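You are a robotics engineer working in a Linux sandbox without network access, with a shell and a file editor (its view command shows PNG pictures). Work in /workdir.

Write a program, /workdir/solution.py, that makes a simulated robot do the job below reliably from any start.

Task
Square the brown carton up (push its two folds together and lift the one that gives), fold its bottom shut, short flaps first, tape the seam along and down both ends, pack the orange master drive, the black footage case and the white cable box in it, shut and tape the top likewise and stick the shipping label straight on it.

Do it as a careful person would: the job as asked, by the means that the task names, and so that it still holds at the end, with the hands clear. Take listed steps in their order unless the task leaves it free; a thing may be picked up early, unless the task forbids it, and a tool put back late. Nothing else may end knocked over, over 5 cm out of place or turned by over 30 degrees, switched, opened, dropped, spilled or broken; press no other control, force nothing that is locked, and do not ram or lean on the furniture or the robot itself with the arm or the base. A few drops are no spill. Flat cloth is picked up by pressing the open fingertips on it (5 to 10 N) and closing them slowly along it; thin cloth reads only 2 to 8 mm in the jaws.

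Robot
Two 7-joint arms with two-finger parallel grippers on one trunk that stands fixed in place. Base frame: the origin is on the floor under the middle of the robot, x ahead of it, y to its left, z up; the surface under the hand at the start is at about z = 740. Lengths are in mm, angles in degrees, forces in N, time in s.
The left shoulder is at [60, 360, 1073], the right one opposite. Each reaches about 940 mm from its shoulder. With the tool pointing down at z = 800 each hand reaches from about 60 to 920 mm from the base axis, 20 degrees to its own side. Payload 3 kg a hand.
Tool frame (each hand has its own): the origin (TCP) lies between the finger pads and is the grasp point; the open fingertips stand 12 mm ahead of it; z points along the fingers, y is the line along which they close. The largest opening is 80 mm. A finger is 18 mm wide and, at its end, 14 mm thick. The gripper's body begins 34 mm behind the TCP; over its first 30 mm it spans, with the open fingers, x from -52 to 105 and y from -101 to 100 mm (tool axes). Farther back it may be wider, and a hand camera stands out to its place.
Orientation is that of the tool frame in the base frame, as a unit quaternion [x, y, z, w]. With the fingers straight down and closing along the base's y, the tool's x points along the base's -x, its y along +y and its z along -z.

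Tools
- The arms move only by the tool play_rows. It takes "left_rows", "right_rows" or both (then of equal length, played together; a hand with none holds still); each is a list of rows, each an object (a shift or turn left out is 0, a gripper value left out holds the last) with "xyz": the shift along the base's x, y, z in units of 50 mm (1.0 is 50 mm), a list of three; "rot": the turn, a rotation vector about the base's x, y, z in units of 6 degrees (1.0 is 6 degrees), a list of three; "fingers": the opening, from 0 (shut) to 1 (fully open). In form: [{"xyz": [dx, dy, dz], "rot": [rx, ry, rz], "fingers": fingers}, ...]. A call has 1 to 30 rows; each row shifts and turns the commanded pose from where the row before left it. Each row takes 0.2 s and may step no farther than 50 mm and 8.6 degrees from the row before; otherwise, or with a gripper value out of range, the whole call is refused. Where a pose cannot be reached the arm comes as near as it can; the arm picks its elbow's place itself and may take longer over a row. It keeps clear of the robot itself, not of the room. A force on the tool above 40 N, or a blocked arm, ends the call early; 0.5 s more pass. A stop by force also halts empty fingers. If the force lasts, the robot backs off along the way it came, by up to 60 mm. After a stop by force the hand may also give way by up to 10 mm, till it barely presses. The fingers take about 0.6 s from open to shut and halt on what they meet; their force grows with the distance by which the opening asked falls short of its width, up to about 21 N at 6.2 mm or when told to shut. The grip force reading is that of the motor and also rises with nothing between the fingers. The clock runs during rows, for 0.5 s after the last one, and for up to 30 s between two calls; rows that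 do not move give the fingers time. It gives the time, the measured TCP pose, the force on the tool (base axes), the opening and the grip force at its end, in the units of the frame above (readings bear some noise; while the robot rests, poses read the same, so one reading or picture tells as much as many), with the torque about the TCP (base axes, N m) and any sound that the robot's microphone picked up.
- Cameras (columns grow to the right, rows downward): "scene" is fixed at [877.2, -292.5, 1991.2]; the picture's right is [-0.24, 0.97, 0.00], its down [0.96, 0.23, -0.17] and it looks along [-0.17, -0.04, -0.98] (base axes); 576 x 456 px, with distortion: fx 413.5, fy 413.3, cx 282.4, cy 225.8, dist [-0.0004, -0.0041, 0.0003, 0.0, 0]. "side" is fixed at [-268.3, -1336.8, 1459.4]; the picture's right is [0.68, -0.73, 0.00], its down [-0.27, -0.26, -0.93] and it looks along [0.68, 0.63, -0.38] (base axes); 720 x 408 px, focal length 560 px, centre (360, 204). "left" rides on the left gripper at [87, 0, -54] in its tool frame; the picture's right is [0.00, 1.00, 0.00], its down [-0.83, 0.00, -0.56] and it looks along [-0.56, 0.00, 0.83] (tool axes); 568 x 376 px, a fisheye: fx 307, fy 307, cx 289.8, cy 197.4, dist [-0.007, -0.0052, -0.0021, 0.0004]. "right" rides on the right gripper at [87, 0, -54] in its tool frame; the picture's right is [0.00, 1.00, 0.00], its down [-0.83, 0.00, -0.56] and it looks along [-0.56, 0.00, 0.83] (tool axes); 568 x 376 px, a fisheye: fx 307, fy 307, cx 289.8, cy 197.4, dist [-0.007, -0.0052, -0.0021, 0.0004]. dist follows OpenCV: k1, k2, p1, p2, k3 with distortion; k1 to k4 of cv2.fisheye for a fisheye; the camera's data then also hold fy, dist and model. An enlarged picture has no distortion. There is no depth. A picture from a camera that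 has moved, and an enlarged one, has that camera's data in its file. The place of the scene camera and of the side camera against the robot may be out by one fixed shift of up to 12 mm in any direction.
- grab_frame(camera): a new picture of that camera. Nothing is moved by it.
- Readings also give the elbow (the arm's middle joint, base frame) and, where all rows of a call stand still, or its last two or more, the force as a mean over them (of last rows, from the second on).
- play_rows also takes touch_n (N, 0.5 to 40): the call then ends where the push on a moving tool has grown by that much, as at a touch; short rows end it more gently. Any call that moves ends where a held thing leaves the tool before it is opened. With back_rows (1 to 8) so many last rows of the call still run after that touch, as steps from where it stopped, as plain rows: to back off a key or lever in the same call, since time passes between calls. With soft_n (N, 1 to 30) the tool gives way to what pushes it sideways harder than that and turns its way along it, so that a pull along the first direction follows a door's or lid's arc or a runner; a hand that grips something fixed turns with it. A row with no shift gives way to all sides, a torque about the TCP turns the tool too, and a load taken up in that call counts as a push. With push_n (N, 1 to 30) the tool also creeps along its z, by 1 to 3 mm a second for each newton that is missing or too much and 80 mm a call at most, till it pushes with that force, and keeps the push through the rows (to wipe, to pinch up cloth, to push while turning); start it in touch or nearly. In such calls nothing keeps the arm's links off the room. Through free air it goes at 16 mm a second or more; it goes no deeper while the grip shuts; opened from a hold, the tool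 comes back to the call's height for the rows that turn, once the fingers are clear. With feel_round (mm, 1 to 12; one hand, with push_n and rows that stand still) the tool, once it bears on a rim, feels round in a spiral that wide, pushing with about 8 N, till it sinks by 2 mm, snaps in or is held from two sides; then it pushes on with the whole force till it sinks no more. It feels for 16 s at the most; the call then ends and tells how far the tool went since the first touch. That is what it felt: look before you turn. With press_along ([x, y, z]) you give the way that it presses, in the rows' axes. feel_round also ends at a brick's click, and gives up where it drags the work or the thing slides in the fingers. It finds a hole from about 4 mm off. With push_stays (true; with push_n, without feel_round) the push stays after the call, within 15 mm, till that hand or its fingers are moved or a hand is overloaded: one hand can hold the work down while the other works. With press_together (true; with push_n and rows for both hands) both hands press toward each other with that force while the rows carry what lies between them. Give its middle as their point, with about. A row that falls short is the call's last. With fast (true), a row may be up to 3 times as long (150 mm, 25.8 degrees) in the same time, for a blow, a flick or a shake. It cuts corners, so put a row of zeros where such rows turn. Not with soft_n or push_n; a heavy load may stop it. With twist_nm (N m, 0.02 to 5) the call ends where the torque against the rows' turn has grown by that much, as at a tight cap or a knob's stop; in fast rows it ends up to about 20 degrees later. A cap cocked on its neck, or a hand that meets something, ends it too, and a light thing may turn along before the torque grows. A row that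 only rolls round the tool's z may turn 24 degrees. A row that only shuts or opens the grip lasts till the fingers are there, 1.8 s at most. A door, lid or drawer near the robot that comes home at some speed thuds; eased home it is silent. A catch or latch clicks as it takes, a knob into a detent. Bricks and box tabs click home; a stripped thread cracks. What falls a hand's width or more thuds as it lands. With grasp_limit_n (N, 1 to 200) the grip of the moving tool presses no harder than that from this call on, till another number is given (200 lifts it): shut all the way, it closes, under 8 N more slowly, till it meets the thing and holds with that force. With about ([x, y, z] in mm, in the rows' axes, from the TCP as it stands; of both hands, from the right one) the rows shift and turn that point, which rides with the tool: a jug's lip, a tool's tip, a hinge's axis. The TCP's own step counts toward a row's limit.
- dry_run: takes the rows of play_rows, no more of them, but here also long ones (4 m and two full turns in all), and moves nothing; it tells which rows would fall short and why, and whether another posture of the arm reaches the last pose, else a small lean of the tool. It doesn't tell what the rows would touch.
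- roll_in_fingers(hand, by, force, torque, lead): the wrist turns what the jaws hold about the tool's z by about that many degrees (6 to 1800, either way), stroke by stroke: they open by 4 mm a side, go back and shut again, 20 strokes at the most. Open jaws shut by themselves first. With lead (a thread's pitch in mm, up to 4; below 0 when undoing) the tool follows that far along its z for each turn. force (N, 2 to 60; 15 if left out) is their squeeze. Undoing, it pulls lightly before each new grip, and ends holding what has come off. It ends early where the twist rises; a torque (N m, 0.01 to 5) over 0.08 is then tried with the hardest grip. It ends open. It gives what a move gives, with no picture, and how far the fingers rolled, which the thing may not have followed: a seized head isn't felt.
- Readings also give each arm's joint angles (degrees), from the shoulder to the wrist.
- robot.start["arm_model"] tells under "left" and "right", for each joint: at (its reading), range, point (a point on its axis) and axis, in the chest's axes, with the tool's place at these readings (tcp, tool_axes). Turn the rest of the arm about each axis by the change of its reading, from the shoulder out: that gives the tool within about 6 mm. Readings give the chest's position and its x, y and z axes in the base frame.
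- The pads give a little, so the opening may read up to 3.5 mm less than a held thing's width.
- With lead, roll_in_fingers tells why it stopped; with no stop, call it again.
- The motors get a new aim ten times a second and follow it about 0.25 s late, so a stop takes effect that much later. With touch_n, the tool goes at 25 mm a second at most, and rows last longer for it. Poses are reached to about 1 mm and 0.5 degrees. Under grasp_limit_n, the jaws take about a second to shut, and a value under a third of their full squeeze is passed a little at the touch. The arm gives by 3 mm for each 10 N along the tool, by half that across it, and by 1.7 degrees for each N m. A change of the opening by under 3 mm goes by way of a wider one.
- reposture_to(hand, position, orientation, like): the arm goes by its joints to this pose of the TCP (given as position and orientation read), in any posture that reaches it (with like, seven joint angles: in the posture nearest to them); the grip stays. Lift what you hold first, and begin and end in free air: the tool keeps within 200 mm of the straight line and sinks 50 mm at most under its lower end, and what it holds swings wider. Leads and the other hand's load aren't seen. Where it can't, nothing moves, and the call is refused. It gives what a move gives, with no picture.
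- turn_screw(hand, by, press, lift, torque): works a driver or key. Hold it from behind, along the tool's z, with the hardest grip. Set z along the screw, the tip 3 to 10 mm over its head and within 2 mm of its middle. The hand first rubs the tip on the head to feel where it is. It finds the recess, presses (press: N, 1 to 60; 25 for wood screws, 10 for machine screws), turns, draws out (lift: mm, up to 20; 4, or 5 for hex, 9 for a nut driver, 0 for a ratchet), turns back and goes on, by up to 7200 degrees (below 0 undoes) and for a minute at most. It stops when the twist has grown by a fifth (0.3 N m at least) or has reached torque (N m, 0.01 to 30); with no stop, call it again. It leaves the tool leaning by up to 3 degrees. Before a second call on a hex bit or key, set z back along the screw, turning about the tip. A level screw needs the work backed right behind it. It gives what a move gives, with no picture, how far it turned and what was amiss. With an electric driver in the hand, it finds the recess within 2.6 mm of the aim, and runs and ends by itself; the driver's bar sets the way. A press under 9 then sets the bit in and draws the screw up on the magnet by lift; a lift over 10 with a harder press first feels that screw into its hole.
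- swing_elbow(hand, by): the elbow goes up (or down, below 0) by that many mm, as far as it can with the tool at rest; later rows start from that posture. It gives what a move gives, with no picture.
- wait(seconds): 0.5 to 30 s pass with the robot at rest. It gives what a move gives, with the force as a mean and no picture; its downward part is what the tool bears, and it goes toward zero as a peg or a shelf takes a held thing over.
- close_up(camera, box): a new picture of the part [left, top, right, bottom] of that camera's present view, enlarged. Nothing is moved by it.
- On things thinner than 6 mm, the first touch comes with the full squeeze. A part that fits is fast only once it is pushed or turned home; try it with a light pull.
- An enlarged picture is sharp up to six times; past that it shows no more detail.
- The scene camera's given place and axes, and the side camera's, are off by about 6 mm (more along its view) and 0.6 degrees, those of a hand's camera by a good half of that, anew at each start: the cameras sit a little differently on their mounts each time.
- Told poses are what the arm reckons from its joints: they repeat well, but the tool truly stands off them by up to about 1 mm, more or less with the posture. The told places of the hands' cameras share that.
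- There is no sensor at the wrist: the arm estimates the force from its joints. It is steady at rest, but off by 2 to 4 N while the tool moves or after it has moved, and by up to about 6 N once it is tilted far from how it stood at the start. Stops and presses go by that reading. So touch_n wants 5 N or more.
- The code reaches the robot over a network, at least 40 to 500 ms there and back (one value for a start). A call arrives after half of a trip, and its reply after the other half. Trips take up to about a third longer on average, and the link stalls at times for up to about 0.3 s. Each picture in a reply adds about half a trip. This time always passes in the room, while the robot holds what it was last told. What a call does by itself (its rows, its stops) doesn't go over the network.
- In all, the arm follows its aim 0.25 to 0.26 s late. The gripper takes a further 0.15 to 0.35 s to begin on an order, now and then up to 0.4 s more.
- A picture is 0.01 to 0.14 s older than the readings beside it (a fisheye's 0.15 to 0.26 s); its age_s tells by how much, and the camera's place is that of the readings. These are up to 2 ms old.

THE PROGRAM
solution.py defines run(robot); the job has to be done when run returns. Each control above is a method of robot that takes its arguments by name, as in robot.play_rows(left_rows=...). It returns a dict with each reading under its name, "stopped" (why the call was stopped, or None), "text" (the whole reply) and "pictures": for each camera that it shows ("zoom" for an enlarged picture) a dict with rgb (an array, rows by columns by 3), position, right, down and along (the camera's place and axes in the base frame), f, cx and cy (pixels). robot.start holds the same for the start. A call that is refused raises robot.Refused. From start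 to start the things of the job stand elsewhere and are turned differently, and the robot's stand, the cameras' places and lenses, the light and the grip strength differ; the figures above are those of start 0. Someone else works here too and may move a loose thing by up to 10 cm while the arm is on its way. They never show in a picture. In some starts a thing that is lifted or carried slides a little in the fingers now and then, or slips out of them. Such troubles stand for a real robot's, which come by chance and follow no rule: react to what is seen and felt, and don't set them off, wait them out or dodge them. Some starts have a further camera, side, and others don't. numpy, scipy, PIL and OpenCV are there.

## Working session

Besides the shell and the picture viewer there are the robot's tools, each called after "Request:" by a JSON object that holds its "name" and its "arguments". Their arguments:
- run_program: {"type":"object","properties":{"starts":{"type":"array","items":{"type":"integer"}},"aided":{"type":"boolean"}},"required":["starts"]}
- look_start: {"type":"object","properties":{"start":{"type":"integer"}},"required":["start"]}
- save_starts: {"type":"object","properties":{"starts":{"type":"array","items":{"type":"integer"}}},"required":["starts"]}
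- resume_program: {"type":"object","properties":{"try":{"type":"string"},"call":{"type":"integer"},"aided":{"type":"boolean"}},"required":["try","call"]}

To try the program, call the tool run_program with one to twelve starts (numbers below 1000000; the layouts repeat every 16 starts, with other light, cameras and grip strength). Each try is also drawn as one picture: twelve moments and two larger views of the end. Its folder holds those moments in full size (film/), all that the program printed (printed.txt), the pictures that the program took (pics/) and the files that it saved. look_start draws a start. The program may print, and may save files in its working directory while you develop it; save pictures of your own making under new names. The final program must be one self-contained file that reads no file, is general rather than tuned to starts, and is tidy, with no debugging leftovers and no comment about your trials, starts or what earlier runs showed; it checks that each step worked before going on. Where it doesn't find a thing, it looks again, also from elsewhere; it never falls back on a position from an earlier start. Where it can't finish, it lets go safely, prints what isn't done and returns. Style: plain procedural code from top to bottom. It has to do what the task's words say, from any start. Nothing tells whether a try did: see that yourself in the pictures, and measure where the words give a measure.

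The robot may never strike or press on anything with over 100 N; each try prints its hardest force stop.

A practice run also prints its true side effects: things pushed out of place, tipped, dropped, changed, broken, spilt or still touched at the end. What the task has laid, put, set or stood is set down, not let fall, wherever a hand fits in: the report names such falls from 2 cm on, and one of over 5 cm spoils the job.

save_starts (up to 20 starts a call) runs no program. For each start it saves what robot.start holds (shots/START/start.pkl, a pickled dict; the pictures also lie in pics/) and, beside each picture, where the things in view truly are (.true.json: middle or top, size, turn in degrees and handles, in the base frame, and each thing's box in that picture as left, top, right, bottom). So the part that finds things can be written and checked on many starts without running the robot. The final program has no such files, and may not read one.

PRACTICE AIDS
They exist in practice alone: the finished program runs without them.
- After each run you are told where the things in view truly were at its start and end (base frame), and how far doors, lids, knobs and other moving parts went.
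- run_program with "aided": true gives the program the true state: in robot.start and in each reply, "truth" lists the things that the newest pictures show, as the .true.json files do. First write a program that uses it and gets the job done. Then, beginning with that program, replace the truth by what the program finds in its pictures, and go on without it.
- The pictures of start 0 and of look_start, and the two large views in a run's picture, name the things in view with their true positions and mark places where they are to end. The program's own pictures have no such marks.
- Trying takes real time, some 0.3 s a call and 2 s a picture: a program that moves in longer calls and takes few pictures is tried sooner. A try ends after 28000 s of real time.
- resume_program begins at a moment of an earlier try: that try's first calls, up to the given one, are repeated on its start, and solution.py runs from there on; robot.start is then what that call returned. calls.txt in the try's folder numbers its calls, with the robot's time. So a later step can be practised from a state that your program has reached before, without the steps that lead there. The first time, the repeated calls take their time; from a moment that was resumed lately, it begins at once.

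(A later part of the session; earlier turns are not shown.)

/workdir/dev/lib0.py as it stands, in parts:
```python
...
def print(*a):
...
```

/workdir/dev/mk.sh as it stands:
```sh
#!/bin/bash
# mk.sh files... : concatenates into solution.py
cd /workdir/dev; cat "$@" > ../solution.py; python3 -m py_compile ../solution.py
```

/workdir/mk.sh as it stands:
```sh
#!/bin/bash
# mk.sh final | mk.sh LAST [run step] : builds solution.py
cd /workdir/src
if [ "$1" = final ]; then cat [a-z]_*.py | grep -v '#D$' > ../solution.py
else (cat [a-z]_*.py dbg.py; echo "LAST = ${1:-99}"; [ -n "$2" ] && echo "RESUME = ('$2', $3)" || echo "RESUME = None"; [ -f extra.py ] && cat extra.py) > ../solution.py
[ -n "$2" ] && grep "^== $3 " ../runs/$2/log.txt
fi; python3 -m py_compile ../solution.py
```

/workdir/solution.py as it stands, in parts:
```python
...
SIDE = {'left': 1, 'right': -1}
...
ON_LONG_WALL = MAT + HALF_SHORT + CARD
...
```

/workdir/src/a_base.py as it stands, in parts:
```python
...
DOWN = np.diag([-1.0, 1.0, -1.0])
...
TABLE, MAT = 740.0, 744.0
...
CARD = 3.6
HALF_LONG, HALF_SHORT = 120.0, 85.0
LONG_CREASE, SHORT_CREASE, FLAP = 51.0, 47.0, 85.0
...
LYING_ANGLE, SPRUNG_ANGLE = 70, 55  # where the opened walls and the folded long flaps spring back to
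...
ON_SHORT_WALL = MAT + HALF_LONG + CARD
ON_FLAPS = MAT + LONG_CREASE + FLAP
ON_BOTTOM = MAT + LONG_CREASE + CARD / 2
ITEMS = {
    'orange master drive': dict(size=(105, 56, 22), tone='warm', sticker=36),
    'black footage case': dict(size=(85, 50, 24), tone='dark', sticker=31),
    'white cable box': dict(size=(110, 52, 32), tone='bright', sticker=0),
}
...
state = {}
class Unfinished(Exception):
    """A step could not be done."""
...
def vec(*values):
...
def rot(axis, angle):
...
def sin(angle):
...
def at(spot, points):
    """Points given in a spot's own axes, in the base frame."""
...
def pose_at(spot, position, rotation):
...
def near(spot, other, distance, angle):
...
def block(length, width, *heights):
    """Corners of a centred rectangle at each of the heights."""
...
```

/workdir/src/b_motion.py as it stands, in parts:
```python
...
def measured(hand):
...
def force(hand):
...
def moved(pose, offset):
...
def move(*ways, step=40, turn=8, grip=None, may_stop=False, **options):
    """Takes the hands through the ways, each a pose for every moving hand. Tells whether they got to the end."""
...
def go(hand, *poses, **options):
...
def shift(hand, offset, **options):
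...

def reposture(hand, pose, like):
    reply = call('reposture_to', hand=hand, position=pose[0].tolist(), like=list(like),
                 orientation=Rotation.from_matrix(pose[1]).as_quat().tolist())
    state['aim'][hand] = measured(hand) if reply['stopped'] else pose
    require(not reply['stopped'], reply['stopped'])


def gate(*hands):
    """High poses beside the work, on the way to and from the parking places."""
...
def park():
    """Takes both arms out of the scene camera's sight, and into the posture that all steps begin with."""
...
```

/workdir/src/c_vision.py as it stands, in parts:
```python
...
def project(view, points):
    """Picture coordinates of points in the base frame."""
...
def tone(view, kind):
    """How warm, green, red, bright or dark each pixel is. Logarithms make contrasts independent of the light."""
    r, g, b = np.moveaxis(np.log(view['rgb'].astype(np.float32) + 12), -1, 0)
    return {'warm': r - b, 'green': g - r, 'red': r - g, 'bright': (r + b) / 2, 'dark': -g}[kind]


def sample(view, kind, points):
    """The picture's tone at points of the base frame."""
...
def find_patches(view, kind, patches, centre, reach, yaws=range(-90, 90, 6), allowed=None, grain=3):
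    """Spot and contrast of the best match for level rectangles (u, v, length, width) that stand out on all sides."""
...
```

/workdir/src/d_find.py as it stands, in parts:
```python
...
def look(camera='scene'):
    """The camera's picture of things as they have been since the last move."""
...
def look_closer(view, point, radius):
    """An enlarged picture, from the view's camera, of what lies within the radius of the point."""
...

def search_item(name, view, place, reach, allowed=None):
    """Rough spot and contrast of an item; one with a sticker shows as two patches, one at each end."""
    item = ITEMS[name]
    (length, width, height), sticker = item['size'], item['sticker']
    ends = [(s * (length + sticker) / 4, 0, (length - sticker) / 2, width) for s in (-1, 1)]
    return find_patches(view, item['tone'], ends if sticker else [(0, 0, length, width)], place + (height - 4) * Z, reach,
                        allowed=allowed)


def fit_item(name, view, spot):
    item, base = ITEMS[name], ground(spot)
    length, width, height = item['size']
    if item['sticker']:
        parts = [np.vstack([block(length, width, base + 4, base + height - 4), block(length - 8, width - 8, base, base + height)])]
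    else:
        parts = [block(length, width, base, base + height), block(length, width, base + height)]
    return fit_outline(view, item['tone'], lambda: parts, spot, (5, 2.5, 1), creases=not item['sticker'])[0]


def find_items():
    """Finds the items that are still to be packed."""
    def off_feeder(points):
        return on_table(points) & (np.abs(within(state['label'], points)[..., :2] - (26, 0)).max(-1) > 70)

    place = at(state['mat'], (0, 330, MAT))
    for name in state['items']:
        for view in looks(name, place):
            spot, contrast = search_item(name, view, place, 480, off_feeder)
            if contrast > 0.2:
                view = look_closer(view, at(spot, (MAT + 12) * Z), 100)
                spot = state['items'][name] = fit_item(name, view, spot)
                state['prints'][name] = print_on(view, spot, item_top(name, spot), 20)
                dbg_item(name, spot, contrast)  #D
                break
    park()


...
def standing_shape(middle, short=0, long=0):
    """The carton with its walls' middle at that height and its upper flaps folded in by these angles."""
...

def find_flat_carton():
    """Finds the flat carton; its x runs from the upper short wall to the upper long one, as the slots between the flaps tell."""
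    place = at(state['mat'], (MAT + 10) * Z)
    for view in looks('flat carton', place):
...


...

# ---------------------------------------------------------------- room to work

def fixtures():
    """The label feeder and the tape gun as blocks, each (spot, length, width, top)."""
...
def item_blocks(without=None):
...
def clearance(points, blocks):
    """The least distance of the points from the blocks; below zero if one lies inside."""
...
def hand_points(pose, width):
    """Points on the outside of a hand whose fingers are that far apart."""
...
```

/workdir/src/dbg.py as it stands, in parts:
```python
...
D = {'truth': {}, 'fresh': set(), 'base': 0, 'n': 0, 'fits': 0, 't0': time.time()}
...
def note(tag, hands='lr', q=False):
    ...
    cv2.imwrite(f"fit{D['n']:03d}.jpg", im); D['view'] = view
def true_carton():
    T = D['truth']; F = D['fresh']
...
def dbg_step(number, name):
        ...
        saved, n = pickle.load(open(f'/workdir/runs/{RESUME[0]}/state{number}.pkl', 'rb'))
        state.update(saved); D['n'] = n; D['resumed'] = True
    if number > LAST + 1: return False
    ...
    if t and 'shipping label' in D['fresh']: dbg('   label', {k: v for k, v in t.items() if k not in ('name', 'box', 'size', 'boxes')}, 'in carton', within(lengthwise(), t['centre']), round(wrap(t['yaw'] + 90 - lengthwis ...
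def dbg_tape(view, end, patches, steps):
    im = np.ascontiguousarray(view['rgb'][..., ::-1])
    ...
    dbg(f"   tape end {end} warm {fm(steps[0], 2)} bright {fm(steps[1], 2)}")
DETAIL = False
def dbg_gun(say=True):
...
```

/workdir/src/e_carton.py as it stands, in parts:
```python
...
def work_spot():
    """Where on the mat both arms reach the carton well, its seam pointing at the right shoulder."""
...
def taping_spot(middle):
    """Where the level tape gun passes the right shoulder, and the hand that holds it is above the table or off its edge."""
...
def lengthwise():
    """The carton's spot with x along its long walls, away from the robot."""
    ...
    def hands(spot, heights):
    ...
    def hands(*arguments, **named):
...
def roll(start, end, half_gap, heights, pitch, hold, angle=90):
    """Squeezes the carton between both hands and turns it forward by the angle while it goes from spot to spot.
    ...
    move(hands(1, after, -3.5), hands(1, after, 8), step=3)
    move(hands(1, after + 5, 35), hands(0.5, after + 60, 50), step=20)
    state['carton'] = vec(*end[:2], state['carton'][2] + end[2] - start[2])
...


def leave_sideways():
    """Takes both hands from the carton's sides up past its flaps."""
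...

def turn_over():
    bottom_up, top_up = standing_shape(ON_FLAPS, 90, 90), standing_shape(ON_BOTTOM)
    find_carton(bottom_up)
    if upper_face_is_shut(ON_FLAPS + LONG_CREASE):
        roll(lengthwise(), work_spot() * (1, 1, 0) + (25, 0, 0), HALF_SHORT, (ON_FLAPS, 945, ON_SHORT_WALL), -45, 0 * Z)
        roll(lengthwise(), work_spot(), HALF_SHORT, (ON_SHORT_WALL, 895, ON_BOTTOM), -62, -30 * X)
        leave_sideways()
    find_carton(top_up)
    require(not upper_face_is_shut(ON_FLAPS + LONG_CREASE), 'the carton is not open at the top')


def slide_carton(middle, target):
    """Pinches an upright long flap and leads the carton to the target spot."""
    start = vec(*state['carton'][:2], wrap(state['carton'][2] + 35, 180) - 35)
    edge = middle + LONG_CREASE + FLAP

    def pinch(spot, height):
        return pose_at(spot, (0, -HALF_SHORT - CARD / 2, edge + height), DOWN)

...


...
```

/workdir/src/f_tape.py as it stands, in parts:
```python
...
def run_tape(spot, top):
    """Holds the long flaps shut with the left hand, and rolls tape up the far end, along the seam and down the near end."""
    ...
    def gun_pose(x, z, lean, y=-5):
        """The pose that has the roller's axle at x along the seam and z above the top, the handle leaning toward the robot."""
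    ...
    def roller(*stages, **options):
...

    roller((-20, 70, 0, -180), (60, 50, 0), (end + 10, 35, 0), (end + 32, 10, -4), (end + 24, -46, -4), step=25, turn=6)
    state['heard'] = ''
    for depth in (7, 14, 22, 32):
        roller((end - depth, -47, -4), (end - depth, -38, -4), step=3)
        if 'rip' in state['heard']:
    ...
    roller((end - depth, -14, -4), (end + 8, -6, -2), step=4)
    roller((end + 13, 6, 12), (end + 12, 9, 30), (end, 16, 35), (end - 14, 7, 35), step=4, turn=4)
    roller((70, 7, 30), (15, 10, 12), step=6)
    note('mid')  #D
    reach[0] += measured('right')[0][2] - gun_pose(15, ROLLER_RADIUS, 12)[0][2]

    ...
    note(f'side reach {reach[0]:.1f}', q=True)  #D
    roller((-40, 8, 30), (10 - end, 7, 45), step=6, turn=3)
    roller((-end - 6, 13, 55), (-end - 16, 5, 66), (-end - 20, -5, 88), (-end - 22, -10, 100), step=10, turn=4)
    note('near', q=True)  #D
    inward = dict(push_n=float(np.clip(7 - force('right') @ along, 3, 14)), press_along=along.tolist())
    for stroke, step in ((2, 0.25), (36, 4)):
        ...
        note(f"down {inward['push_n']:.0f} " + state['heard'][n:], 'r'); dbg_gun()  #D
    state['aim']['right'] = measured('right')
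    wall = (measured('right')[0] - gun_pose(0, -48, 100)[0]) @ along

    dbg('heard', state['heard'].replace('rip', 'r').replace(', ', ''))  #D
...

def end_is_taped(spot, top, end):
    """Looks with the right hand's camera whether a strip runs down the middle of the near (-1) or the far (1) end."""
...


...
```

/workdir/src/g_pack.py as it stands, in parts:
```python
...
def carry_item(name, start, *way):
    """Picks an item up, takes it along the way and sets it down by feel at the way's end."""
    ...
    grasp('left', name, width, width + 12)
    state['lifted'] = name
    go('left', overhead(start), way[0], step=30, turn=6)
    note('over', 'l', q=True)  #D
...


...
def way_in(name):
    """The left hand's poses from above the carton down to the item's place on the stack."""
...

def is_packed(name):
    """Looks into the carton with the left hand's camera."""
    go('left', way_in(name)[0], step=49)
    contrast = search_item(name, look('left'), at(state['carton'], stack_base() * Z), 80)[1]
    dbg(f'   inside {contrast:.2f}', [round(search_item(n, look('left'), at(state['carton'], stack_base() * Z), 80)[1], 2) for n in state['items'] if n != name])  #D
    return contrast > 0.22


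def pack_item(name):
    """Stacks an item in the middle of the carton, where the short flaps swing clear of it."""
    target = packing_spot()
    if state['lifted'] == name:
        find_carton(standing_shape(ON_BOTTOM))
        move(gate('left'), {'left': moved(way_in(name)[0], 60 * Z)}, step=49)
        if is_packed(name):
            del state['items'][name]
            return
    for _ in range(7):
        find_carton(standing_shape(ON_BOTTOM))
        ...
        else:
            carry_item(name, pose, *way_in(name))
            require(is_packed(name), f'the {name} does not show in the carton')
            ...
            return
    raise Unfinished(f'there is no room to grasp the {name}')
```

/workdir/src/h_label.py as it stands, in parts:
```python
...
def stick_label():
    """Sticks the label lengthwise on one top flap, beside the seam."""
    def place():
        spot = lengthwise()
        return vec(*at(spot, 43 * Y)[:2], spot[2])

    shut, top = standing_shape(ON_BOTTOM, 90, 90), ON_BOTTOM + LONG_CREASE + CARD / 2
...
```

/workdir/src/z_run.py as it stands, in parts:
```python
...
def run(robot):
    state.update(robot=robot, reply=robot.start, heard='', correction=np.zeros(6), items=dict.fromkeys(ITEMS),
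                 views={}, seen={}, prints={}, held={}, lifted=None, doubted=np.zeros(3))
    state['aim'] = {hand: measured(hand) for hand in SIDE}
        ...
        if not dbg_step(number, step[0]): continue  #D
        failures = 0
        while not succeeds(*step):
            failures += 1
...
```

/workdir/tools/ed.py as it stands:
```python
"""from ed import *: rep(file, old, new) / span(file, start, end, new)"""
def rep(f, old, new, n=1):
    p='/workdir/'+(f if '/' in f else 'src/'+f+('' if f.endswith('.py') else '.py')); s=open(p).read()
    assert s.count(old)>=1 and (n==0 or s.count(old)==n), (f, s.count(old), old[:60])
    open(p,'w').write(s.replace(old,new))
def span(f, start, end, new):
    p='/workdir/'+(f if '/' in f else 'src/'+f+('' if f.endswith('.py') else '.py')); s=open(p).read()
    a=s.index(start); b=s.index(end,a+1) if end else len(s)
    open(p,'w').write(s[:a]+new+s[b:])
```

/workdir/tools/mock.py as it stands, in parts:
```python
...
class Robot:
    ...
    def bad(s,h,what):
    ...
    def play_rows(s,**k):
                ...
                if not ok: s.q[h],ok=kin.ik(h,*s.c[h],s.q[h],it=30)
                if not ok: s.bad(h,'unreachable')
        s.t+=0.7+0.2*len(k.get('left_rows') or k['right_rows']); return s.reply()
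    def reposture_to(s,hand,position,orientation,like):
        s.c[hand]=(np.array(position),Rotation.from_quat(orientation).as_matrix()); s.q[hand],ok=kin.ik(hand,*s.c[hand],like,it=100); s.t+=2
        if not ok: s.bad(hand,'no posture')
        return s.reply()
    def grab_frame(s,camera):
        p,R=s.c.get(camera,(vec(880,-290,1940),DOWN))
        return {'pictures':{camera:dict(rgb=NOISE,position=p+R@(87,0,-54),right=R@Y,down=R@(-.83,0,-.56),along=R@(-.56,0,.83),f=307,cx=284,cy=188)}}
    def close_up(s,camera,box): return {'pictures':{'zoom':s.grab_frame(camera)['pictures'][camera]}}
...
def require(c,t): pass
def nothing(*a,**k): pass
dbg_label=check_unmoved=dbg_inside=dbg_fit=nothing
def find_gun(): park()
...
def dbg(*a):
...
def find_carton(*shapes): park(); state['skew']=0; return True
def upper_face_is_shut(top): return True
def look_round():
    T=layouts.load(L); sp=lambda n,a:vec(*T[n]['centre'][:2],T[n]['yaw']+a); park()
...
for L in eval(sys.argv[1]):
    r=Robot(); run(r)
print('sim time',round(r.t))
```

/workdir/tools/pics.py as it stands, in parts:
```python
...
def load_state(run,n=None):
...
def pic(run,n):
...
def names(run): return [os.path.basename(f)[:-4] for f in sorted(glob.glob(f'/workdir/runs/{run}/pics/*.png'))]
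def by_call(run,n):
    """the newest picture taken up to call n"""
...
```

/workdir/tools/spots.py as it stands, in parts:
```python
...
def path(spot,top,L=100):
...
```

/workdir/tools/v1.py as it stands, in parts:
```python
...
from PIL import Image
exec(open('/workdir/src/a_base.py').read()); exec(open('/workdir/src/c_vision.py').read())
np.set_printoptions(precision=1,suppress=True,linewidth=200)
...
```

View /workdir/pics/m.png

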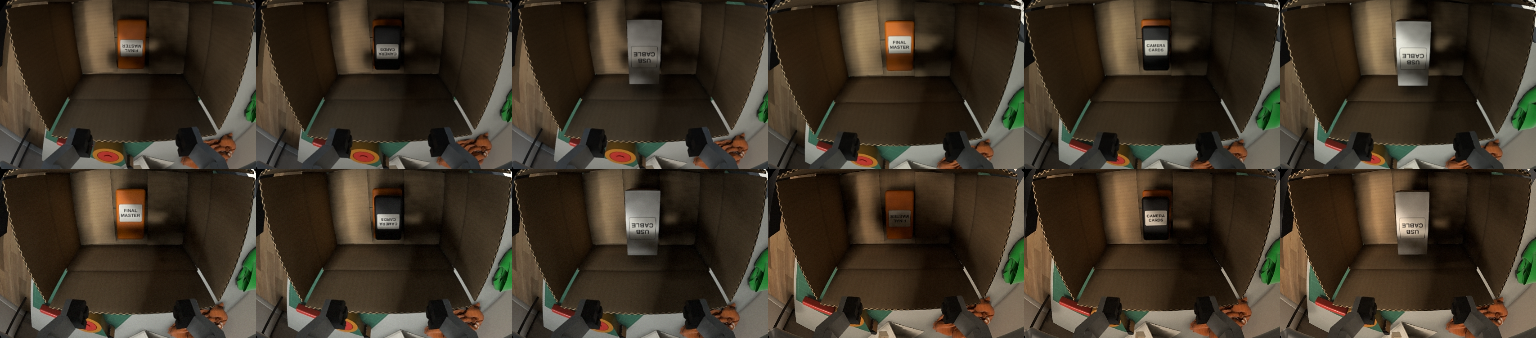

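```bash
cd /workdir && python3 - <<'EOF'
s=open('/tmp/inside.py').read()
a=s.index("            for j,"); b=s.index("    if out")
s=s[:a]+"""            r,_,b=cv2.GaussianBlur(v['rgb'].astype(np.float32),(0,0),2).transpose(2,0,1)
            P=project(v,at(s,[(x,y,775) for x in range(-118,119,2) for y in range(-84,85,2)]))
            c=map_coordinates((r-b)/(r+b+2),P.T[::-1],order=1,mode='nearest'); m=np.median(c)
            out+=f" m{m:.2f} or{4*(c>m+.2).sum()} n{4*(c<m-.2).sum()}"
"""+s[b:]
open('/tmp/inside.py','w').write(s)
EOF
python3 /tmp/inside.py runs/041_start*
```

```text
041_start16  | m0.31 or7176 n1188 | m0.31 or4184 n3072 | m0.28 or5012 n5836
041_start25  | m0.29 or7288 n1196 | m0.27 or4992 n3164 | m0.25 or4760 n5984
041_start28  | m0.28 or7056 n1248 | m0.27 or4584 n3084 | m0.25 or4228 n5924
041_start29  | m0.41 or8864 n260 | m0.38 or5012 n2920 | m0.35 or5204 n5720
041_start30  | m0.36 or5832 n1316 | m0.33 or2972 n3300 | m0.31 or3348 n6448
041_start31  | m0.28 or7344 n1156 | m0.26 or4016 n3176 | m0.25 or4548 n5660
041_start33  | m0.28 or6744 n1268 | m0.27 or3500 n3344 | m0.24 or3720 n6492
041_start35  | m0.33 or6480 n1184 | m0.30 or5424 n2400 | m0.28 or4308 n5544
041_start40  | m0.34 or6960 n1196 | m0.32 or4092 n2444 | m0.30 or4452 n5228
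041_start42  | m0.35 or8124 n896 | m0.33 or5940 n2364 | m0.31 or5560 n5092
```

```bash
cd /workdir && sed -i 's/c>m+.2)/c>m+.33)/; s/c<m-.2)/c<m-.17)/' /tmp/inside.py && python3 /tmp/inside.py runs/041_start*; sed -n '/== 6/,/^RETRY/p' runs/041_start23/log.txt | cut -c1-150; python3 - <<'EOF'
import sys; sys.path.insert(0,'/workdir/tools')
from pics import *
load_state('041_start23')
a=by_call('041_start23',224)['rgb'][...,::-1]; b=by_call('040_start25',999)['rgb'][...,::-1]
print(a.shape,b.shape,names('040_start25')[-12:])
EOF
grep -A3 -m1 ^RETRY runs/040_start25/log.txt | cut -c1-200; ls runs/040_start25/film
```

```text
041_start16  | m0.31 or3040 n1312 | m0.31 or788 n3292 | m0.28 or168 n7076
041_start25  | m0.29 or2716 n1408 | m0.27 or1112 n3540 | m0.25 or360 n7428
041_start28  | m0.28 or3324 n1332 | m0.27 or1076 n3280 | m0.25 or392 n7148
041_start29  | m0.41 or3376 n448 | m0.38 or828 n3148 | m0.35 or180 n6752
041_start30  | m0.36 or2988 n1420 | m0.33 or660 n3664 | m0.31 or136 n7456
041_start31  | m0.28 or3908 n1248 | m0.26 or1064 n3412 | m0.25 or400 n6792
041_start33  | m0.28 or2784 n1284 | m0.27 or928 n3592 | m0.24 or208 n7568
041_start35  | m0.33 or3072 n1244 | m0.30 or848 n2960 | m0.28 or140 n6848
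041_start40  | m0.34 or3760 n1304 | m0.32 or724 n2844 | m0.30 or536 n6500
041_start42  | m0.35 or3656 n1004 | m0.33 or984 n2852 | m0.31 or592 n6508
== 6 pack the orange master drive [call 192] t=421.8 real=486
[193] carton 595.8,-295.4,6.1,-3.4 c0.29 yaw -174.0 
   orang 451,-49,2 c1.02 err 0.9,-0.5,-0
   black 479,216,-26 c0.83 err 1.8,-1.0,-0
   white 442,42,-22 c1.01 err 1.5,-1.0,-0
spot orange master drive [450.9 -49.5   1.6] [427.4 -58.    1.6] 1 -7
drag orange master drive [450.9 -49.5   1.6] [427.4 -58.    1.6] 0 0
   hand sees 0.97
   [201-202] SHIFTED orange master drive by -22,-8,0 to 428,-58,755 yaw -88.0 tilt 0
[202] dragged |l 428,-58,778 F1,3,4 bb90 fb90 lb90 rb90 rw88 
[207] carton 595.8,-295.5,6.0,-3.2 c0.29 yaw -174.0 
   orang 429,-58,1 c1.02 err 1.6,-0.3,-1
   black 479,216,-26 c0.83 err 1.9,-0.9,-0
   white 442,42,-22 c1.00 err 0.6,-0.6,-0
spot orange master drive [428.6 -58.3   1.3] [601.1 240.5   1.3] 14 15
   hand sees 0.97
[215] grasp |l 438,-58,765 F-3,2,2 o56 bb90 fb90 lb90 rb90 rw88 
   [216] extra {'heard': 'thud'}
   [216] STOP stopped in row 12 (left hand): the held thing left the tool; the commanded pose is now the measured one
RETRY [216] Unfinished('stopped in row 12 (left hand): the held thing left the tool; the commanded pose is now the measured one') require:111 < move:1
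(408, 720, 3) (408, 720, 3) ['232_right', '233_side', '242_scene', '243_zoom', '245_right', '247_right', '248_side', '256_scene', '257_zoom', '259_right', '261_right', '262_side']
RETRY [187] Unfinished('stopped in row 26 (right hand): the held thing left the tool; the commanded pose is now the measured one') require:111 < move:166 < go:172 < roller:993 < run_tape:1003 < tape_s
[187] then |l 522,-289,951 d-1,-0,12 F-2,-2,8 o76 q55,42,2,83,-33,34,60 |r 671,-351,1159 F1,2,1 q-37,35,24,82,64,113,63 bb87 fb86 lb95 rb95 rw88 
[197] carton 587.2,-273.3,12.0,3.0 c0.27,0.26 yaw 12.0 
   LOOK AGAIN tape gun
00_0s.png
01_35s.png
02_73s.png
03_95s.png
04_135s.png
05_174s.png
06_247s.png
07_314s.png
08_401s.png
09_433s.png
10_496s.png
11_544s.png
```

```bash
cd /workdir && cp -r src src_041 && PYTHONPATH=tools:$PYTHONPATH python3 - <<'EOF'
from ed import *
# ---- tape stripe
span('d_find','def upper_face_is_shut','# ---------------------------------------------------------------- room to work','''def tape_contrast(view, places, along):
    """How much warmer, or brighter with glare, the seam shows at each of these places than the card on both sides."""
    patch = np.array([u * along + v * Y for u in range(-8, 9, 2) for v in range(-10, 11, 2)])
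    patches = at(lengthwise(), [[place + y * Y + patch for y in (-44, 0, 44)] for place in places])
    tones = [np.median(sample(view, kind, patches), axis=-1) for kind in ('warm', 'bright')]
    return np.max([np.min(values[:, 1:2] - values[:, ::2], axis=1) for values in tones], axis=0)


def seam_places(top):
    return [vec(x, 0, top) for x in range(-100, 101, 20)]


''')
rep('d_find','''def find_flat_carton():''','''def upended_shape(skew):
    """The carton on a short wall, its open top toward the robot."""
    return [block(2 * LONG_CREASE + FLAP, 2 * (HALF_SHORT + CARD), MAT + 1, 2 * ON_SHORT_WALL - MAT) - FLAP / 2 * X
            + np.outer(np.repeat((-1, 1), 4), HALF_LONG * sin(skew) * Y)]


def find_flat_carton():''')
span('e_carton','def turn_over():','def slide_carton','''def turn_over():
    """Rolls the carton forward onto a short wall, and from there onto its taped bottom."""
    def bottom_is_up():
        dbg(f'   face {np.median(tape_contrast(look(), seam_places(ON_FLAPS + LONG_CREASE), X)):.2f}')  #D
        return np.median(tape_contrast(look(), seam_places(ON_FLAPS + LONG_CREASE), X)) > 0.05

    state['carton'] = lengthwise()
    if find_carton(standing_shape(ON_BOTTOM), upended_shape):
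        if 'upended' in state['begun'] and not bottom_is_up():
            return
        state['begun'].add('upended')
        roll(lengthwise(), work_spot() * (1, 1, 0) + (25, 0, 0), HALF_SHORT, (ON_FLAPS, 945, ON_SHORT_WALL), -45, 0 * Z)
    roll(lengthwise(), work_spot(), HALF_SHORT, (ON_SHORT_WALL, 895, ON_BOTTOM), -62, -30 * X)
    leave_sideways()
    require(find_carton(standing_shape(ON_BOTTOM), upended_shape) and not bottom_is_up(), 'the carton is not open at the top')


''')
rep('e_carton',"move(hands(1, after + 5, 35), hands(0.5, after + 60, 50), step=20)","move(hands(1, after + 55, 14), hands(0.5, after + 70, 50), step=20)")
# ---- taping
span('f_tape','def end_is_taped',None,'''def is_taped(top):
    """Looks with the right hand's camera whether the tape runs all along the seam and down both ends."""
    def view_from(x, height, yaw, point, radius):
        pose = pose_at(spot, (x, 0, top + height), rot(Z, yaw) @ DOWN)
        go('right', moved(pose, 60 * Z), pose, step=49, grip=80, may_stop=True)
        view = look_closer(look('right'), at(spot, point), radius)
        shift('right', 60 * Z, may_stop=True)
        return view

    spot, contrasts = lengthwise(), []
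    along = tape_contrast(look(), seam_places(top), X)
    move(gate('right'), step=49)
    if along.min() < 0.1:
        along = np.maximum(along, tape_contrast(view_from(-60, 170, 0, top * Z, 130), seam_places(top), X))
    for end in (-1, 1):
        place = vec(end * (HALF_LONG + CARD), 0, top - 28)
        contrasts += [*tape_contrast(view_from(150 * end, 30, -75 * (end + 1), place, 70), [place], Z)]
    dbg(f'   tape end -1 {contrasts[0]:.2f} along {along.min():.2f}\\n   tape end 1 {contrasts[1]:.2f}')  #D
    return min(*along, *contrasts) > 0.05


def tape_seam(middle):
    top, shapes = middle + LONG_CREASE + CARD / 2, [standing_shape(middle, 90, angle) for angle in (90, SPRUNG_ANGLE)]
    find_carton(*shapes)
    find_gun()
    if 'tape' in state['begun'] and is_taped(top):
        return
    if not near(state['carton'], taping_spot(middle), 15, 6):
        park()
        roll(lengthwise(), taping_spot(middle), HALF_SHORT, (middle, middle + 25, middle), 0, 30 * Z, angle=0)
        leave_sideways()
        find_carton(*shapes)
    park()
    run_tape(lengthwise(), top)
    find_carton(*shapes)
    require(is_taped(top), 'the tape does not run along the seam and down both ends')
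''')
rep('f_tape',"(end + 24, -46, -4)","(end + 24, -44, -4)")
rep('f_tape',"roller((end - depth, -47, -4), (end - depth, -38, -4), step=3)","roller((end - depth, -44, -4), (end - depth, -35, -4), step=3)")
span('f_tape',"    roller((70, 7, 30)","    note('mid')","    roller((70, 7, 30), (15, 10, 12), step=6, **downward)\n")
rep('f_tape',"    roller((end + 13, 6, 12), (end + 12, 9, 30), (end, 16, 35), (end - 14, 7, 35), step=4, turn=4)\n",
"""    roller((end + 13, 6, 12), (end + 12, 9, 30), (end, 16, 35), step=4, turn=4)
    downward = pressing('right', -Z, 9)
    roller((end - 14, 7, 35), step=4)
""")
rep('f_tape',"roller((-40, 8, 30), (10 - end, 7, 45), step=6, turn=3)","roller((-40, 8, 30), (10 - end, 7, 45), step=6, turn=3, **downward)\n    note(f\"top {downward['push_n']:.0f}\", 'r')  #D")
span('f_tape',"    inward = dict(","        n = len","""    inward = pressing('right', along, 7)
    rest = measured('right')[0][2] - gun_pose(0, -44, 100)[0][2]
    for stroke, step in ((2, 0.25), (rest, 4)):
""")
rep('f_tape',"""note(f"down {inward['push_n']:.0f} \"""","""note(f"down {inward['push_n']:.0f} {rest:.0f} \"""")
rep('f_tape',"-48, ","-45, ",0)
rep('f_tape',"    state['aim']['right'] = measured('right')\n","    state['aim']['right'] = measured('right')\n    state['begun'].add('tape')\n")
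rep('b_motion',"def reposture(",'''def pressing(hand, direction, push):
    """Options for a move that presses that way, on top of what the hand reads now that it is free."""
    return dict(push_n=float(np.clip(push - force(hand) @ direction, 3, 15)), press_along=direction.tolist())


def reposture(''')
# ---- packing
span('g_pack','def is_packed','def pack_item','''def is_packed(name):
    """Looks whether more of the carton's floor than before shows the item's colour: orange, or else none."""
    go('left', way_in(name)[0], step=49, may_stop=True)
    floor = [(x, y, MAT + 30) for x in range(-118, 119, 2) for y in range(-84, 85, 2)]
    colours = sample(look('left'), 'saturated', at(state['carton'], floor))
    colours -= np.median(colours)
    areas = 4 * vec(np.sum(colours > 0.33), np.sum(colours < -0.17))
    dbg('   inside', areas - state['contents'])  #D
    packed = (areas - state['contents'])[0 if ITEMS[name]['tone'] == 'warm' else 1] > 800
    if packed:
        state['contents'] = areas
        del state['items'][name]
    return packed


''')
span('g_pack',"    if state['lifted'] == name:","    for _ in range(7):","""    if 'carry' in state['begun']:
        find_carton(standing_shape(ON_BOTTOM))
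        move(gate('left'), {'left': moved(way_in(name)[0], 60 * Z)}, step=49, may_stop=True)
        if is_packed(name):
            return
""")
span('g_pack',"            carry_item(name, pose, *way_in(name))","    raise Unfinished(f'there is no room","""            state['begun'].add('carry')
            carry_item(name, pose, *way_in(name))
            return require(is_packed(name), f'the {name} does not show in the carton')
""")
rep('g_pack',"    state['lifted'] = name\n","    state['lifted'].add(name)\n")
rep('c_vision','''    """How warm, green, red, bright or dark each pixel is. Logarithms make contrasts independent of the light."""
''','''    """How saturated, warm, green, red, bright or dark each pixel is. Ratios make contrasts independent of the light."""
    if kind == 'saturated':
        r, _, b = np.moveaxis(cv2.GaussianBlur(view['rgb'].astype(np.float32), (0, 0), 2), -1, 0)
        return (r - b) / (r + b + 2)
''')
span('d_find','def search_item','def fit_item','''def search_item(name, view, place, allowed):
    """Rough spot and contrast of an item. One with a sticker shows as two patches, unless it has fallen on its face."""
    item = ITEMS[name]
    (length, width, height), sticker = item['size'], item['sticker']
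    whole, ends = [(0, 0, length, width)], [(s * (length + sticker) / 4, 0, (length - sticker) / 2, width) for s in (-1, 1)]
    patterns = [whole] if not sticker else [ends, whole] if name in state['lifted'] else [ends]
    return max((find_patches(view, item['tone'], patches, place + (height - 4) * Z, 480, allowed=allowed) for patches in patterns),
               key=lambda found: found[1])


''')
rep('d_find',"search_item(name, view, place, 480, off_feeder)","search_item(name, view, place, off_feeder)")
rep('z_run',"lifted=None, doubted=np.zeros(3))","lifted=set(), doubted=np.zeros(3), contents=vec(700, 0))")
rep('z_run',"        failures = 0\n","        failures, state['begun'] = 0, set()\n")
rep('h_label','''    """Sticks the label lengthwise on one top flap, beside the seam."""
    def place():
        spot = lengthwise()
        return vec(*at(spot, 43 * Y)[:2], spot[2])
''','''    """Sticks the label lengthwise on one top flap, beside the seam and where the left wrist passes the right shoulder."""
    def place():
        spot = lengthwise()
        return vec(*at(spot, (np.clip(505 - taping_spot(ON_BOTTOM)[0], 0, 45), 43, 0))[:2], spot[2])
''')
rep('dbg',"state.update(saved); D['n'] = n;","state.update({k: v for k, v in saved.items() if k != 'lifted' or isinstance(v, set)}); D['n'] = n;")
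span('dbg','def dbg_tape','DETAIL = False','')
# mock: clearance monitor
rep('tools/mock.py',"                if not ok: s.bad(h,'unreachable')\n","""                if not ok: s.bad(h,'unreachable')
                if 'gun' in state and D['step'] not in(6,7,8) and s.c[h][0][2]<1000 and not(D['step'] in(4,10) and h=='right' and s.c[h][1][2,2]<-.9) and not(D['step']==11 and h=='left'):
                    for what,B in(('feeder',fixtures()[:2]),('gun',fixtures()[2:]*('right' not in state['held'])),('items',item_blocks()*(D['step']>1))):
                        c=clearance(hand_points(s.c[h],s.o[h]),B)
                        if c<8:
                            f=sys._getframe()
                            while f.f_code.co_name in('play_rows','call','move','go','shift','touch','roller','fingers'): f=f.f_back
                            k2=f"{D['step']} {f.f_code.co_name}:{f.f_lineno} {h[0]} {what}"; CL[k2]=min(CL.get(k2,99),round(c))
""")
rep('tools/mock.py',"    r=Robot(); run(r)","    CL={}; r=Robot(); run(r); CL and print('   close',CL)")
rep('tools/mock.py',"def upper_face_is_shut(top): return True\n","")
EOF
./mk.sh 99 && time python3 tools/mock.py "range(16)" 2>&1 | grep -vE "^   (spot|drag|flat)" | cut -c1-420 | head -70
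```

```text
0 work [ 595.  -222.    14.5] pack [ 567. -172.   32.] 735
Could not pack the orange master drive: the orange master drive is not where it was found
Could not pack the black footage case: the black footage case is not where it was found
Could not pack the black footage case: the black footage case is not where it was found
Could not pack the white cable box: the white cable box is not where it was found
   close {'1 open_carton:796 l feeder': 4, '1 open_carton:798 l feeder': 4, '1 open_carton:801 l feeder': 4, '5 roll:872 l feeder': 3, '5 roll:872 r gun': 4}
1 work [ 565.  -270.    10.1] pack [ 530. -205.   32.] 735
Could not square the carton up: the orange master drive is not where it was found
Could not pack the orange master drive: the orange master drive is not where it was found
Could not pack the black footage case: the black footage case is not where it was found
Could not pack the black footage case: the black footage case is not where it was found
Could not pack the white cable box: the white cable box is not where it was found
   close {'2 roll:872 l feeder': 3, '5 roll:872 l feeder': -23, '5 roll:863 l feeder': -3, '5 roll:863 r gun': 6, '5 roll:866 l feeder': -3, '5 roll:866 r gun': 7, '5 roll:868 l feeder': -17, '5 roll:873 l feeder': -5}
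2 work [ 595.  -270.     9.5] pack [ 530. -205.   32.] 735
Could not pack the orange master drive: the orange master drive is not where it was found
Could not pack the black footage case: the black footage case is not where it was found
Could not pack the white cable box: the white cable box is not where it was found
   close {'1 open_carton:796 l feeder': 3, '1 open_carton:798 l feeder': 3, '1 open_carton:801 l feeder': 3, '2 roll:872 l feeder': 3, '5 roll:872 l feeder': -10, '5 roll:868 l feeder': -4, '5 roll:872 r gun': 8}
3 work [ 595.  -190.    17.6] pack [ 570. -165.   32.] 732
Could not pack the orange master drive: the orange master drive is not where it was found
Could not pack the black footage case: the black footage case is not where it was found
Could not pack the white cable box: the white cable box is not where it was found
Could not pack the white cable box: the white cable box is not where it was found
   close {'2 roll:872 l feeder': 3, '5 roll:872 l feeder': -10, '5 roll:868 l feeder': -4}
4 work [ 610.  -240.    12.3] pack [ 620. -115.   32.] 734
Could not pack the orange master drive: the orange master drive is not where it was found
Could not pack the orange master drive: the orange master drive is not where it was found
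Could not pack the black footage case: the black footage case is not where it was found
Could not pack the white cable box: the white cable box is not where it was found
   close {'1 open_carton:796 r gun': 8, '1 open_carton:798 r gun': 8, '1 open_carton:801 r gun': 8, '5 roll:872 l feeder': 5, '5 roll:872 r gun': 4}
5 work [ 595.  -240.    12.6] pack [ 545. -190.   32.] 733
Could not pack the orange master drive: the orange master drive is not where it was found
Could not pack the black footage case: the black footage case is not where it was found
Could not pack the white cable box: the white cable box is not where it was found
   close {'1 open_carton:796 l feeder': 3, '1 open_carton:798 l feeder': 3, '1 open_carton:801 l feeder': 3, '2 roll:872 l feeder': 3, '5 roll:872 l feeder': -10, '5 roll:868 l feeder': -4}
6 work [ 595.  -239.    12.7] pack [ 561.8 -172.7   32. ] 732
Could not pack the orange master drive: the orange master drive is not where it was found
Could not pack the orange master drive: the orange master drive is not where it was found
Could not pack the black footage case: the black footage case is not where it was found
Could not pack the white cable box: the white cable box is not where it was found
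   close {'5 roll:872 l feeder': 3, '5 roll:872 r gun': 4}
7 work [ 595.  -295.     6.9] pack [ 500. -225.   32.] 732
Could not pack the orange master drive: the orange master drive is not where it was found
Could not pack the orange master drive: the orange master drive is not where it was found
Could not pack the orange master drive: the orange master drive is not where it was found
Could not pack the black footage case: the black footage case is not where it was found
Could not pack the white cable box: the white cable box is not where it was found
   close {'1 open_carton:796 l feeder': 3, '1 open_carton:798 l feeder': 3, '1 open_carton:801 l feeder': 3, '2 roll:872 l feeder': 3, '5 roll:872 l feeder': -10, '5 roll:868 l feeder': -8, '5 roll:873 l feeder': -5, '9 fold_short_flaps:950 l feeder': 6, '9 fold_short_flaps:951 l feeder': 6, '9 fold_short_flaps:953 l feeder': 6}
8 work [ 595.  -190.    17.6] pack [ 570. -165.   32.] 732
Could not pack the orange master drive: the orange master drive is not where it was found
Could not pack the black footage case: the black footage case is not where it was found
Could not pack the white cable box: the white cable box is not where it was found
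   11 <genexpr>:1308 left unreachable at 521,-260,970 q 81,82,-60,27,-1,95,-1
   close {'5 roll:872 l feeder': 3}
9 work [ 595.  -295.     6.9] pack [ 500. -225.   32.] 732
Could not square the carton up: the orange master drive is not where it was found
Could not pack the orange master drive: the orange master drive is not where it was found
Could not pack the orange master drive: the orange master drive is not where it was found
Could not pack the black footage case: the black footage case is not where it was found
Could not pack the black footage case: the black footage case is not where it was found
Could not pack the white cable box: the white cable box is not where it was found
   close {'2 roll:872 l feeder': 3, '5 roll:872 l feeder': -10, '5 roll:868 l feeder': -8, '5 roll:873 l feeder': -5, '9 fold_short_flaps:950 l feeder': 6, '9 fold_short_flaps:951 l feeder': 6, '9 fold_short_flaps:953 l feeder': 6}
10 work [ 595.  -177.    18.9] pack [ 578. -157.   32.] 732
Could not pack the orange master drive: the orange master drive is not where it was found
Could not pack the orange master drive: the orange master drive is not where it was found
Could not pack the black footage case: the black footage case is not where it was found
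Could not pack the white cable box: the white cable box is not where it was found
   close {'5 roll:872 l feeder': 3}
11 work [ 595.  -279.     8.6] pack [ 510. -219.   32.] 733
Could not pack the orange master drive: the orange master drive is not where it was found
real	4m56.822s
user	4m45.537s
sys	0m2.279s
```

```bash
cd /workdir && sed -i 's/^dbg_label=check_unmoved=/dbg_label=check_item=check_unmoved=/' tools/mock.py && sed -n '863p;866p;868p;872p;873p' solution.py | cut -c1-100; cat > /tmp/rc.py <<'EOF'
import sys; sys.path.insert(0,'/workdir/tools')
from pics import *
state['mat']=m=vec(0,0,0); state['label']=vec(90,310,0); state['gun']=vec(-24,-371,11)
def hands(spot,part,height,gap,half_gap,pitch,hold):
    turn=rot(Y,90*part)
    return {h:pose_at(spot,height*Z+turn@(hold+s*(half_gap+CARD+14.7+gap)*Y),turn@rot(Y,pitch)@rot(X,-65*s)@rot(Z,90*s)@DOWN) for h,s in SIDE.items()}
for name,a in (('stand start',(0,ON_LONG_WALL-2,35,120,-45,30*Z)),('stand end',(1,ON_FLAPS,8,120,-45,30*Z)),('r1 start',(0,ON_FLAPS,35,85,-45,0*Z)),('r1 end',(1,ON_SHORT_WALL,8,85,-45,0*Z)),('r2 start',(0,ON_SHORT_WALL,35,85,-62,-30*X)),('r2 end',(1,ON_BOTTOM,8,85,-62,-30*X))):
    print(name)
    for dx in(-85,0,50,75):
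        print('  ',dx,' '.join(f"y{dy}a{yaw}:"+'/'.join(f'{clearance(hand_points(p,80),fixtures()):.0f}' for p in hands(vec(dx,dy,yaw),*a).values()) for dy in(-20,0,25) for yaw in(0,10)))
EOF
python3 /tmp/rc.py
```

```text
    move(hands(0, before + 60, 45), hands(0, before, 35), hands(0, before, 10), step=25)
    move(hands(0, before, -3.5), step=3)
    move(hands(0, before + 25, -3.5), hands(0.25, during, -3.5), hands(0.5, during, -3.5), hands(0.7
    move(hands(1, after, -3.5), hands(1, after, 8), step=3)
    move(hands(1, after + 55, 14), hands(0.5, after + 70, 50), step=20)
stand start
   -85 y-20a0:108/37 y-20a10:143/34 y0a0:100/36 y0a10:136/34 y25a0:93/40 y25a10:131/37
   0 y-20a0:42/34 y-20a10:78/28 y0a0:43/34 y0a10:65/26 y25a0:29/36 y25a10:54/25
   50 y-20a0:25/29 y-20a10:50/11 y0a0:21/26 y0a10:38/11 y25a0:10/25 y25a10:23/19
   75 y-20a0:16/13 y-20a10:37/11 y0a0:18/20 y0a10:25/11 y25a0:10/23 y25a10:14/15
stand end
   -85 y-20a0:15/31 y-20a10:42/42 y0a0:15/39 y0a10:42/42 y25a0:5/42 y25a10:43/44
   0 y-20a0:14/42 y-20a10:3/44 y0a0:3/42 y0a10:3/45 y25a0:3/45 y25a10:3/50
   50 y-20a0:14/42 y-20a10:3/45 y0a0:3/42 y0a10:3/46 y25a0:3/46 y25a10:3/49
   75 y-20a0:18/45 y-20a10:3/55 y0a0:13/45 y0a10:3/57 y25a0:13/45 y25a10:3/61
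r1 start
   -85 y-20a0:115/56 y-20a10:160/55 y0a0:115/62 y0a10:150/57 y25a0:112/75 y25a10:139/65
   0 y-20a0:51/55 y-20a10:94/45 y0a0:52/53 y0a10:92/45 y25a0:61/51 y25a10:78/45
   50 y-20a0:25/45 y-20a10:57/32 y0a0:25/45 y0a10:57/40 y25a0:37/45 y25a10:51/42
   75 y-20a0:18/42 y-20a10:48/30 y0a0:18/42 y0a10:48/37 y25a0:24/43 y25a10:42/42
r1 end
   -85 y-20a0:28/30 y-20a10:44/30 y0a0:28/30 y0a10:44/30 y25a0:28/33 y25a10:44/33
   0 y-20a0:3/30 y-20a10:3/32 y0a0:3/30 y0a10:3/32 y25a0:3/32 y25a10:3/34
   50 y-20a0:3/32 y-20a10:3/33 y0a0:3/32 y0a10:3/40 y25a0:3/33 y25a10:-8/58
   75 y-20a0:3/30 y-20a10:3/33 y0a0:3/36 y0a10:3/38 y25a0:3/39 y25a10:-8/55
r2 start
   -85 y-20a0:137/36 y-20a10:184/21 y0a0:137/46 y0a10:174/36 y25a0:134/64 y25a10:165/52
   0 y-20a0:61/26 y-20a10:115/17 y0a0:61/37 y0a10:111/23 y25a0:69/46 y25a10:95/24
   50 y-20a0:33/20 y-20a10:70/6 y0a0:34/24 y0a10:70/6 y25a0:39/24 y25a10:64/6
   75 y-20a0:8/18 y-20a10:51/1 y0a0:9/17 y0a10:51/6 y25a0:29/21 y25a10:47/6
r2 end
   -85 y-20a0:20/17 y-20a10:44/4 y0a0:20/17 y0a10:44/4 y25a0:20/18 y25a10:44/5
   0 y-20a0:-13/4 y-20a10:-10/7 y0a0:-13/4 y0a10:-10/10 y25a0:-10/4 y25a10:-4/18
   50 y-20a0:-23/4 y-20a10:-10/5 y0a0:-23/4 y0a10:-10/18 y25a0:-21/12 y25a10:-10/20
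   75 y-20a0:-23/4 y-20a10:-23/14 y0a0:-23/17 y0a10:-21/22 y25a0:-21/18 y25a10:-10/37
```

```bash
cd /workdir; PYTHONPATH=tools:$PYTHONPATH python3 - <<'EOF'
from ed import *
rep('e_carton',"    state['carton'] = lengthwise()\n    if find_carton(standing","    state['carton'], spot = lengthwise(), work_spot()\n    spot[1] = min(spot[1], state['mat'][1] + 5)\n    if find_carton(standing")
rep('e_carton',"work_spot() * (1, 1, 0) + (25, 0, 0)","spot * (1, 1, 0) + (25, 0, 0)")
rep('e_carton',"roll(lengthwise(), work_spot(), HALF_SHORT, (ON_SHORT","roll(lengthwise(), spot, HALF_SHORT, (ON_SHORT")
from pics import *
load_state('040_start25')
N=names('040_start25'); print(N[8:16],N[-30:-12])
a=pic('040_start25',26)['rgb'][...,::-1]; b=pic('040_start25',257)['rgb'][...,::-1]; c=pic('040_start25',261)['rgb'][...,::-1]
cv2.imwrite('/workdir/pics/m.png',np.hstack([cv2.resize(i,None,fx=420/i.shape[0],fy=420/i.shape[0]) for i in(a,b,c)]))
EOF
```

```text
['016_zoom', '018_zoom', '021_zoom', '025_scene', '026_zoom', '027_zoom', '028_zoom', '029_zoom'] ['155_zoom', '157_scene', '173_scene', '174_zoom', '176_scene', '184_scene', '185_zoom', '187_scene', '201_scene', '202_zoom', '203_zoom', '204_zoom', '208_scene', '211_scene', '218_side', '227_scene', '228_zoom', '230_right']
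```

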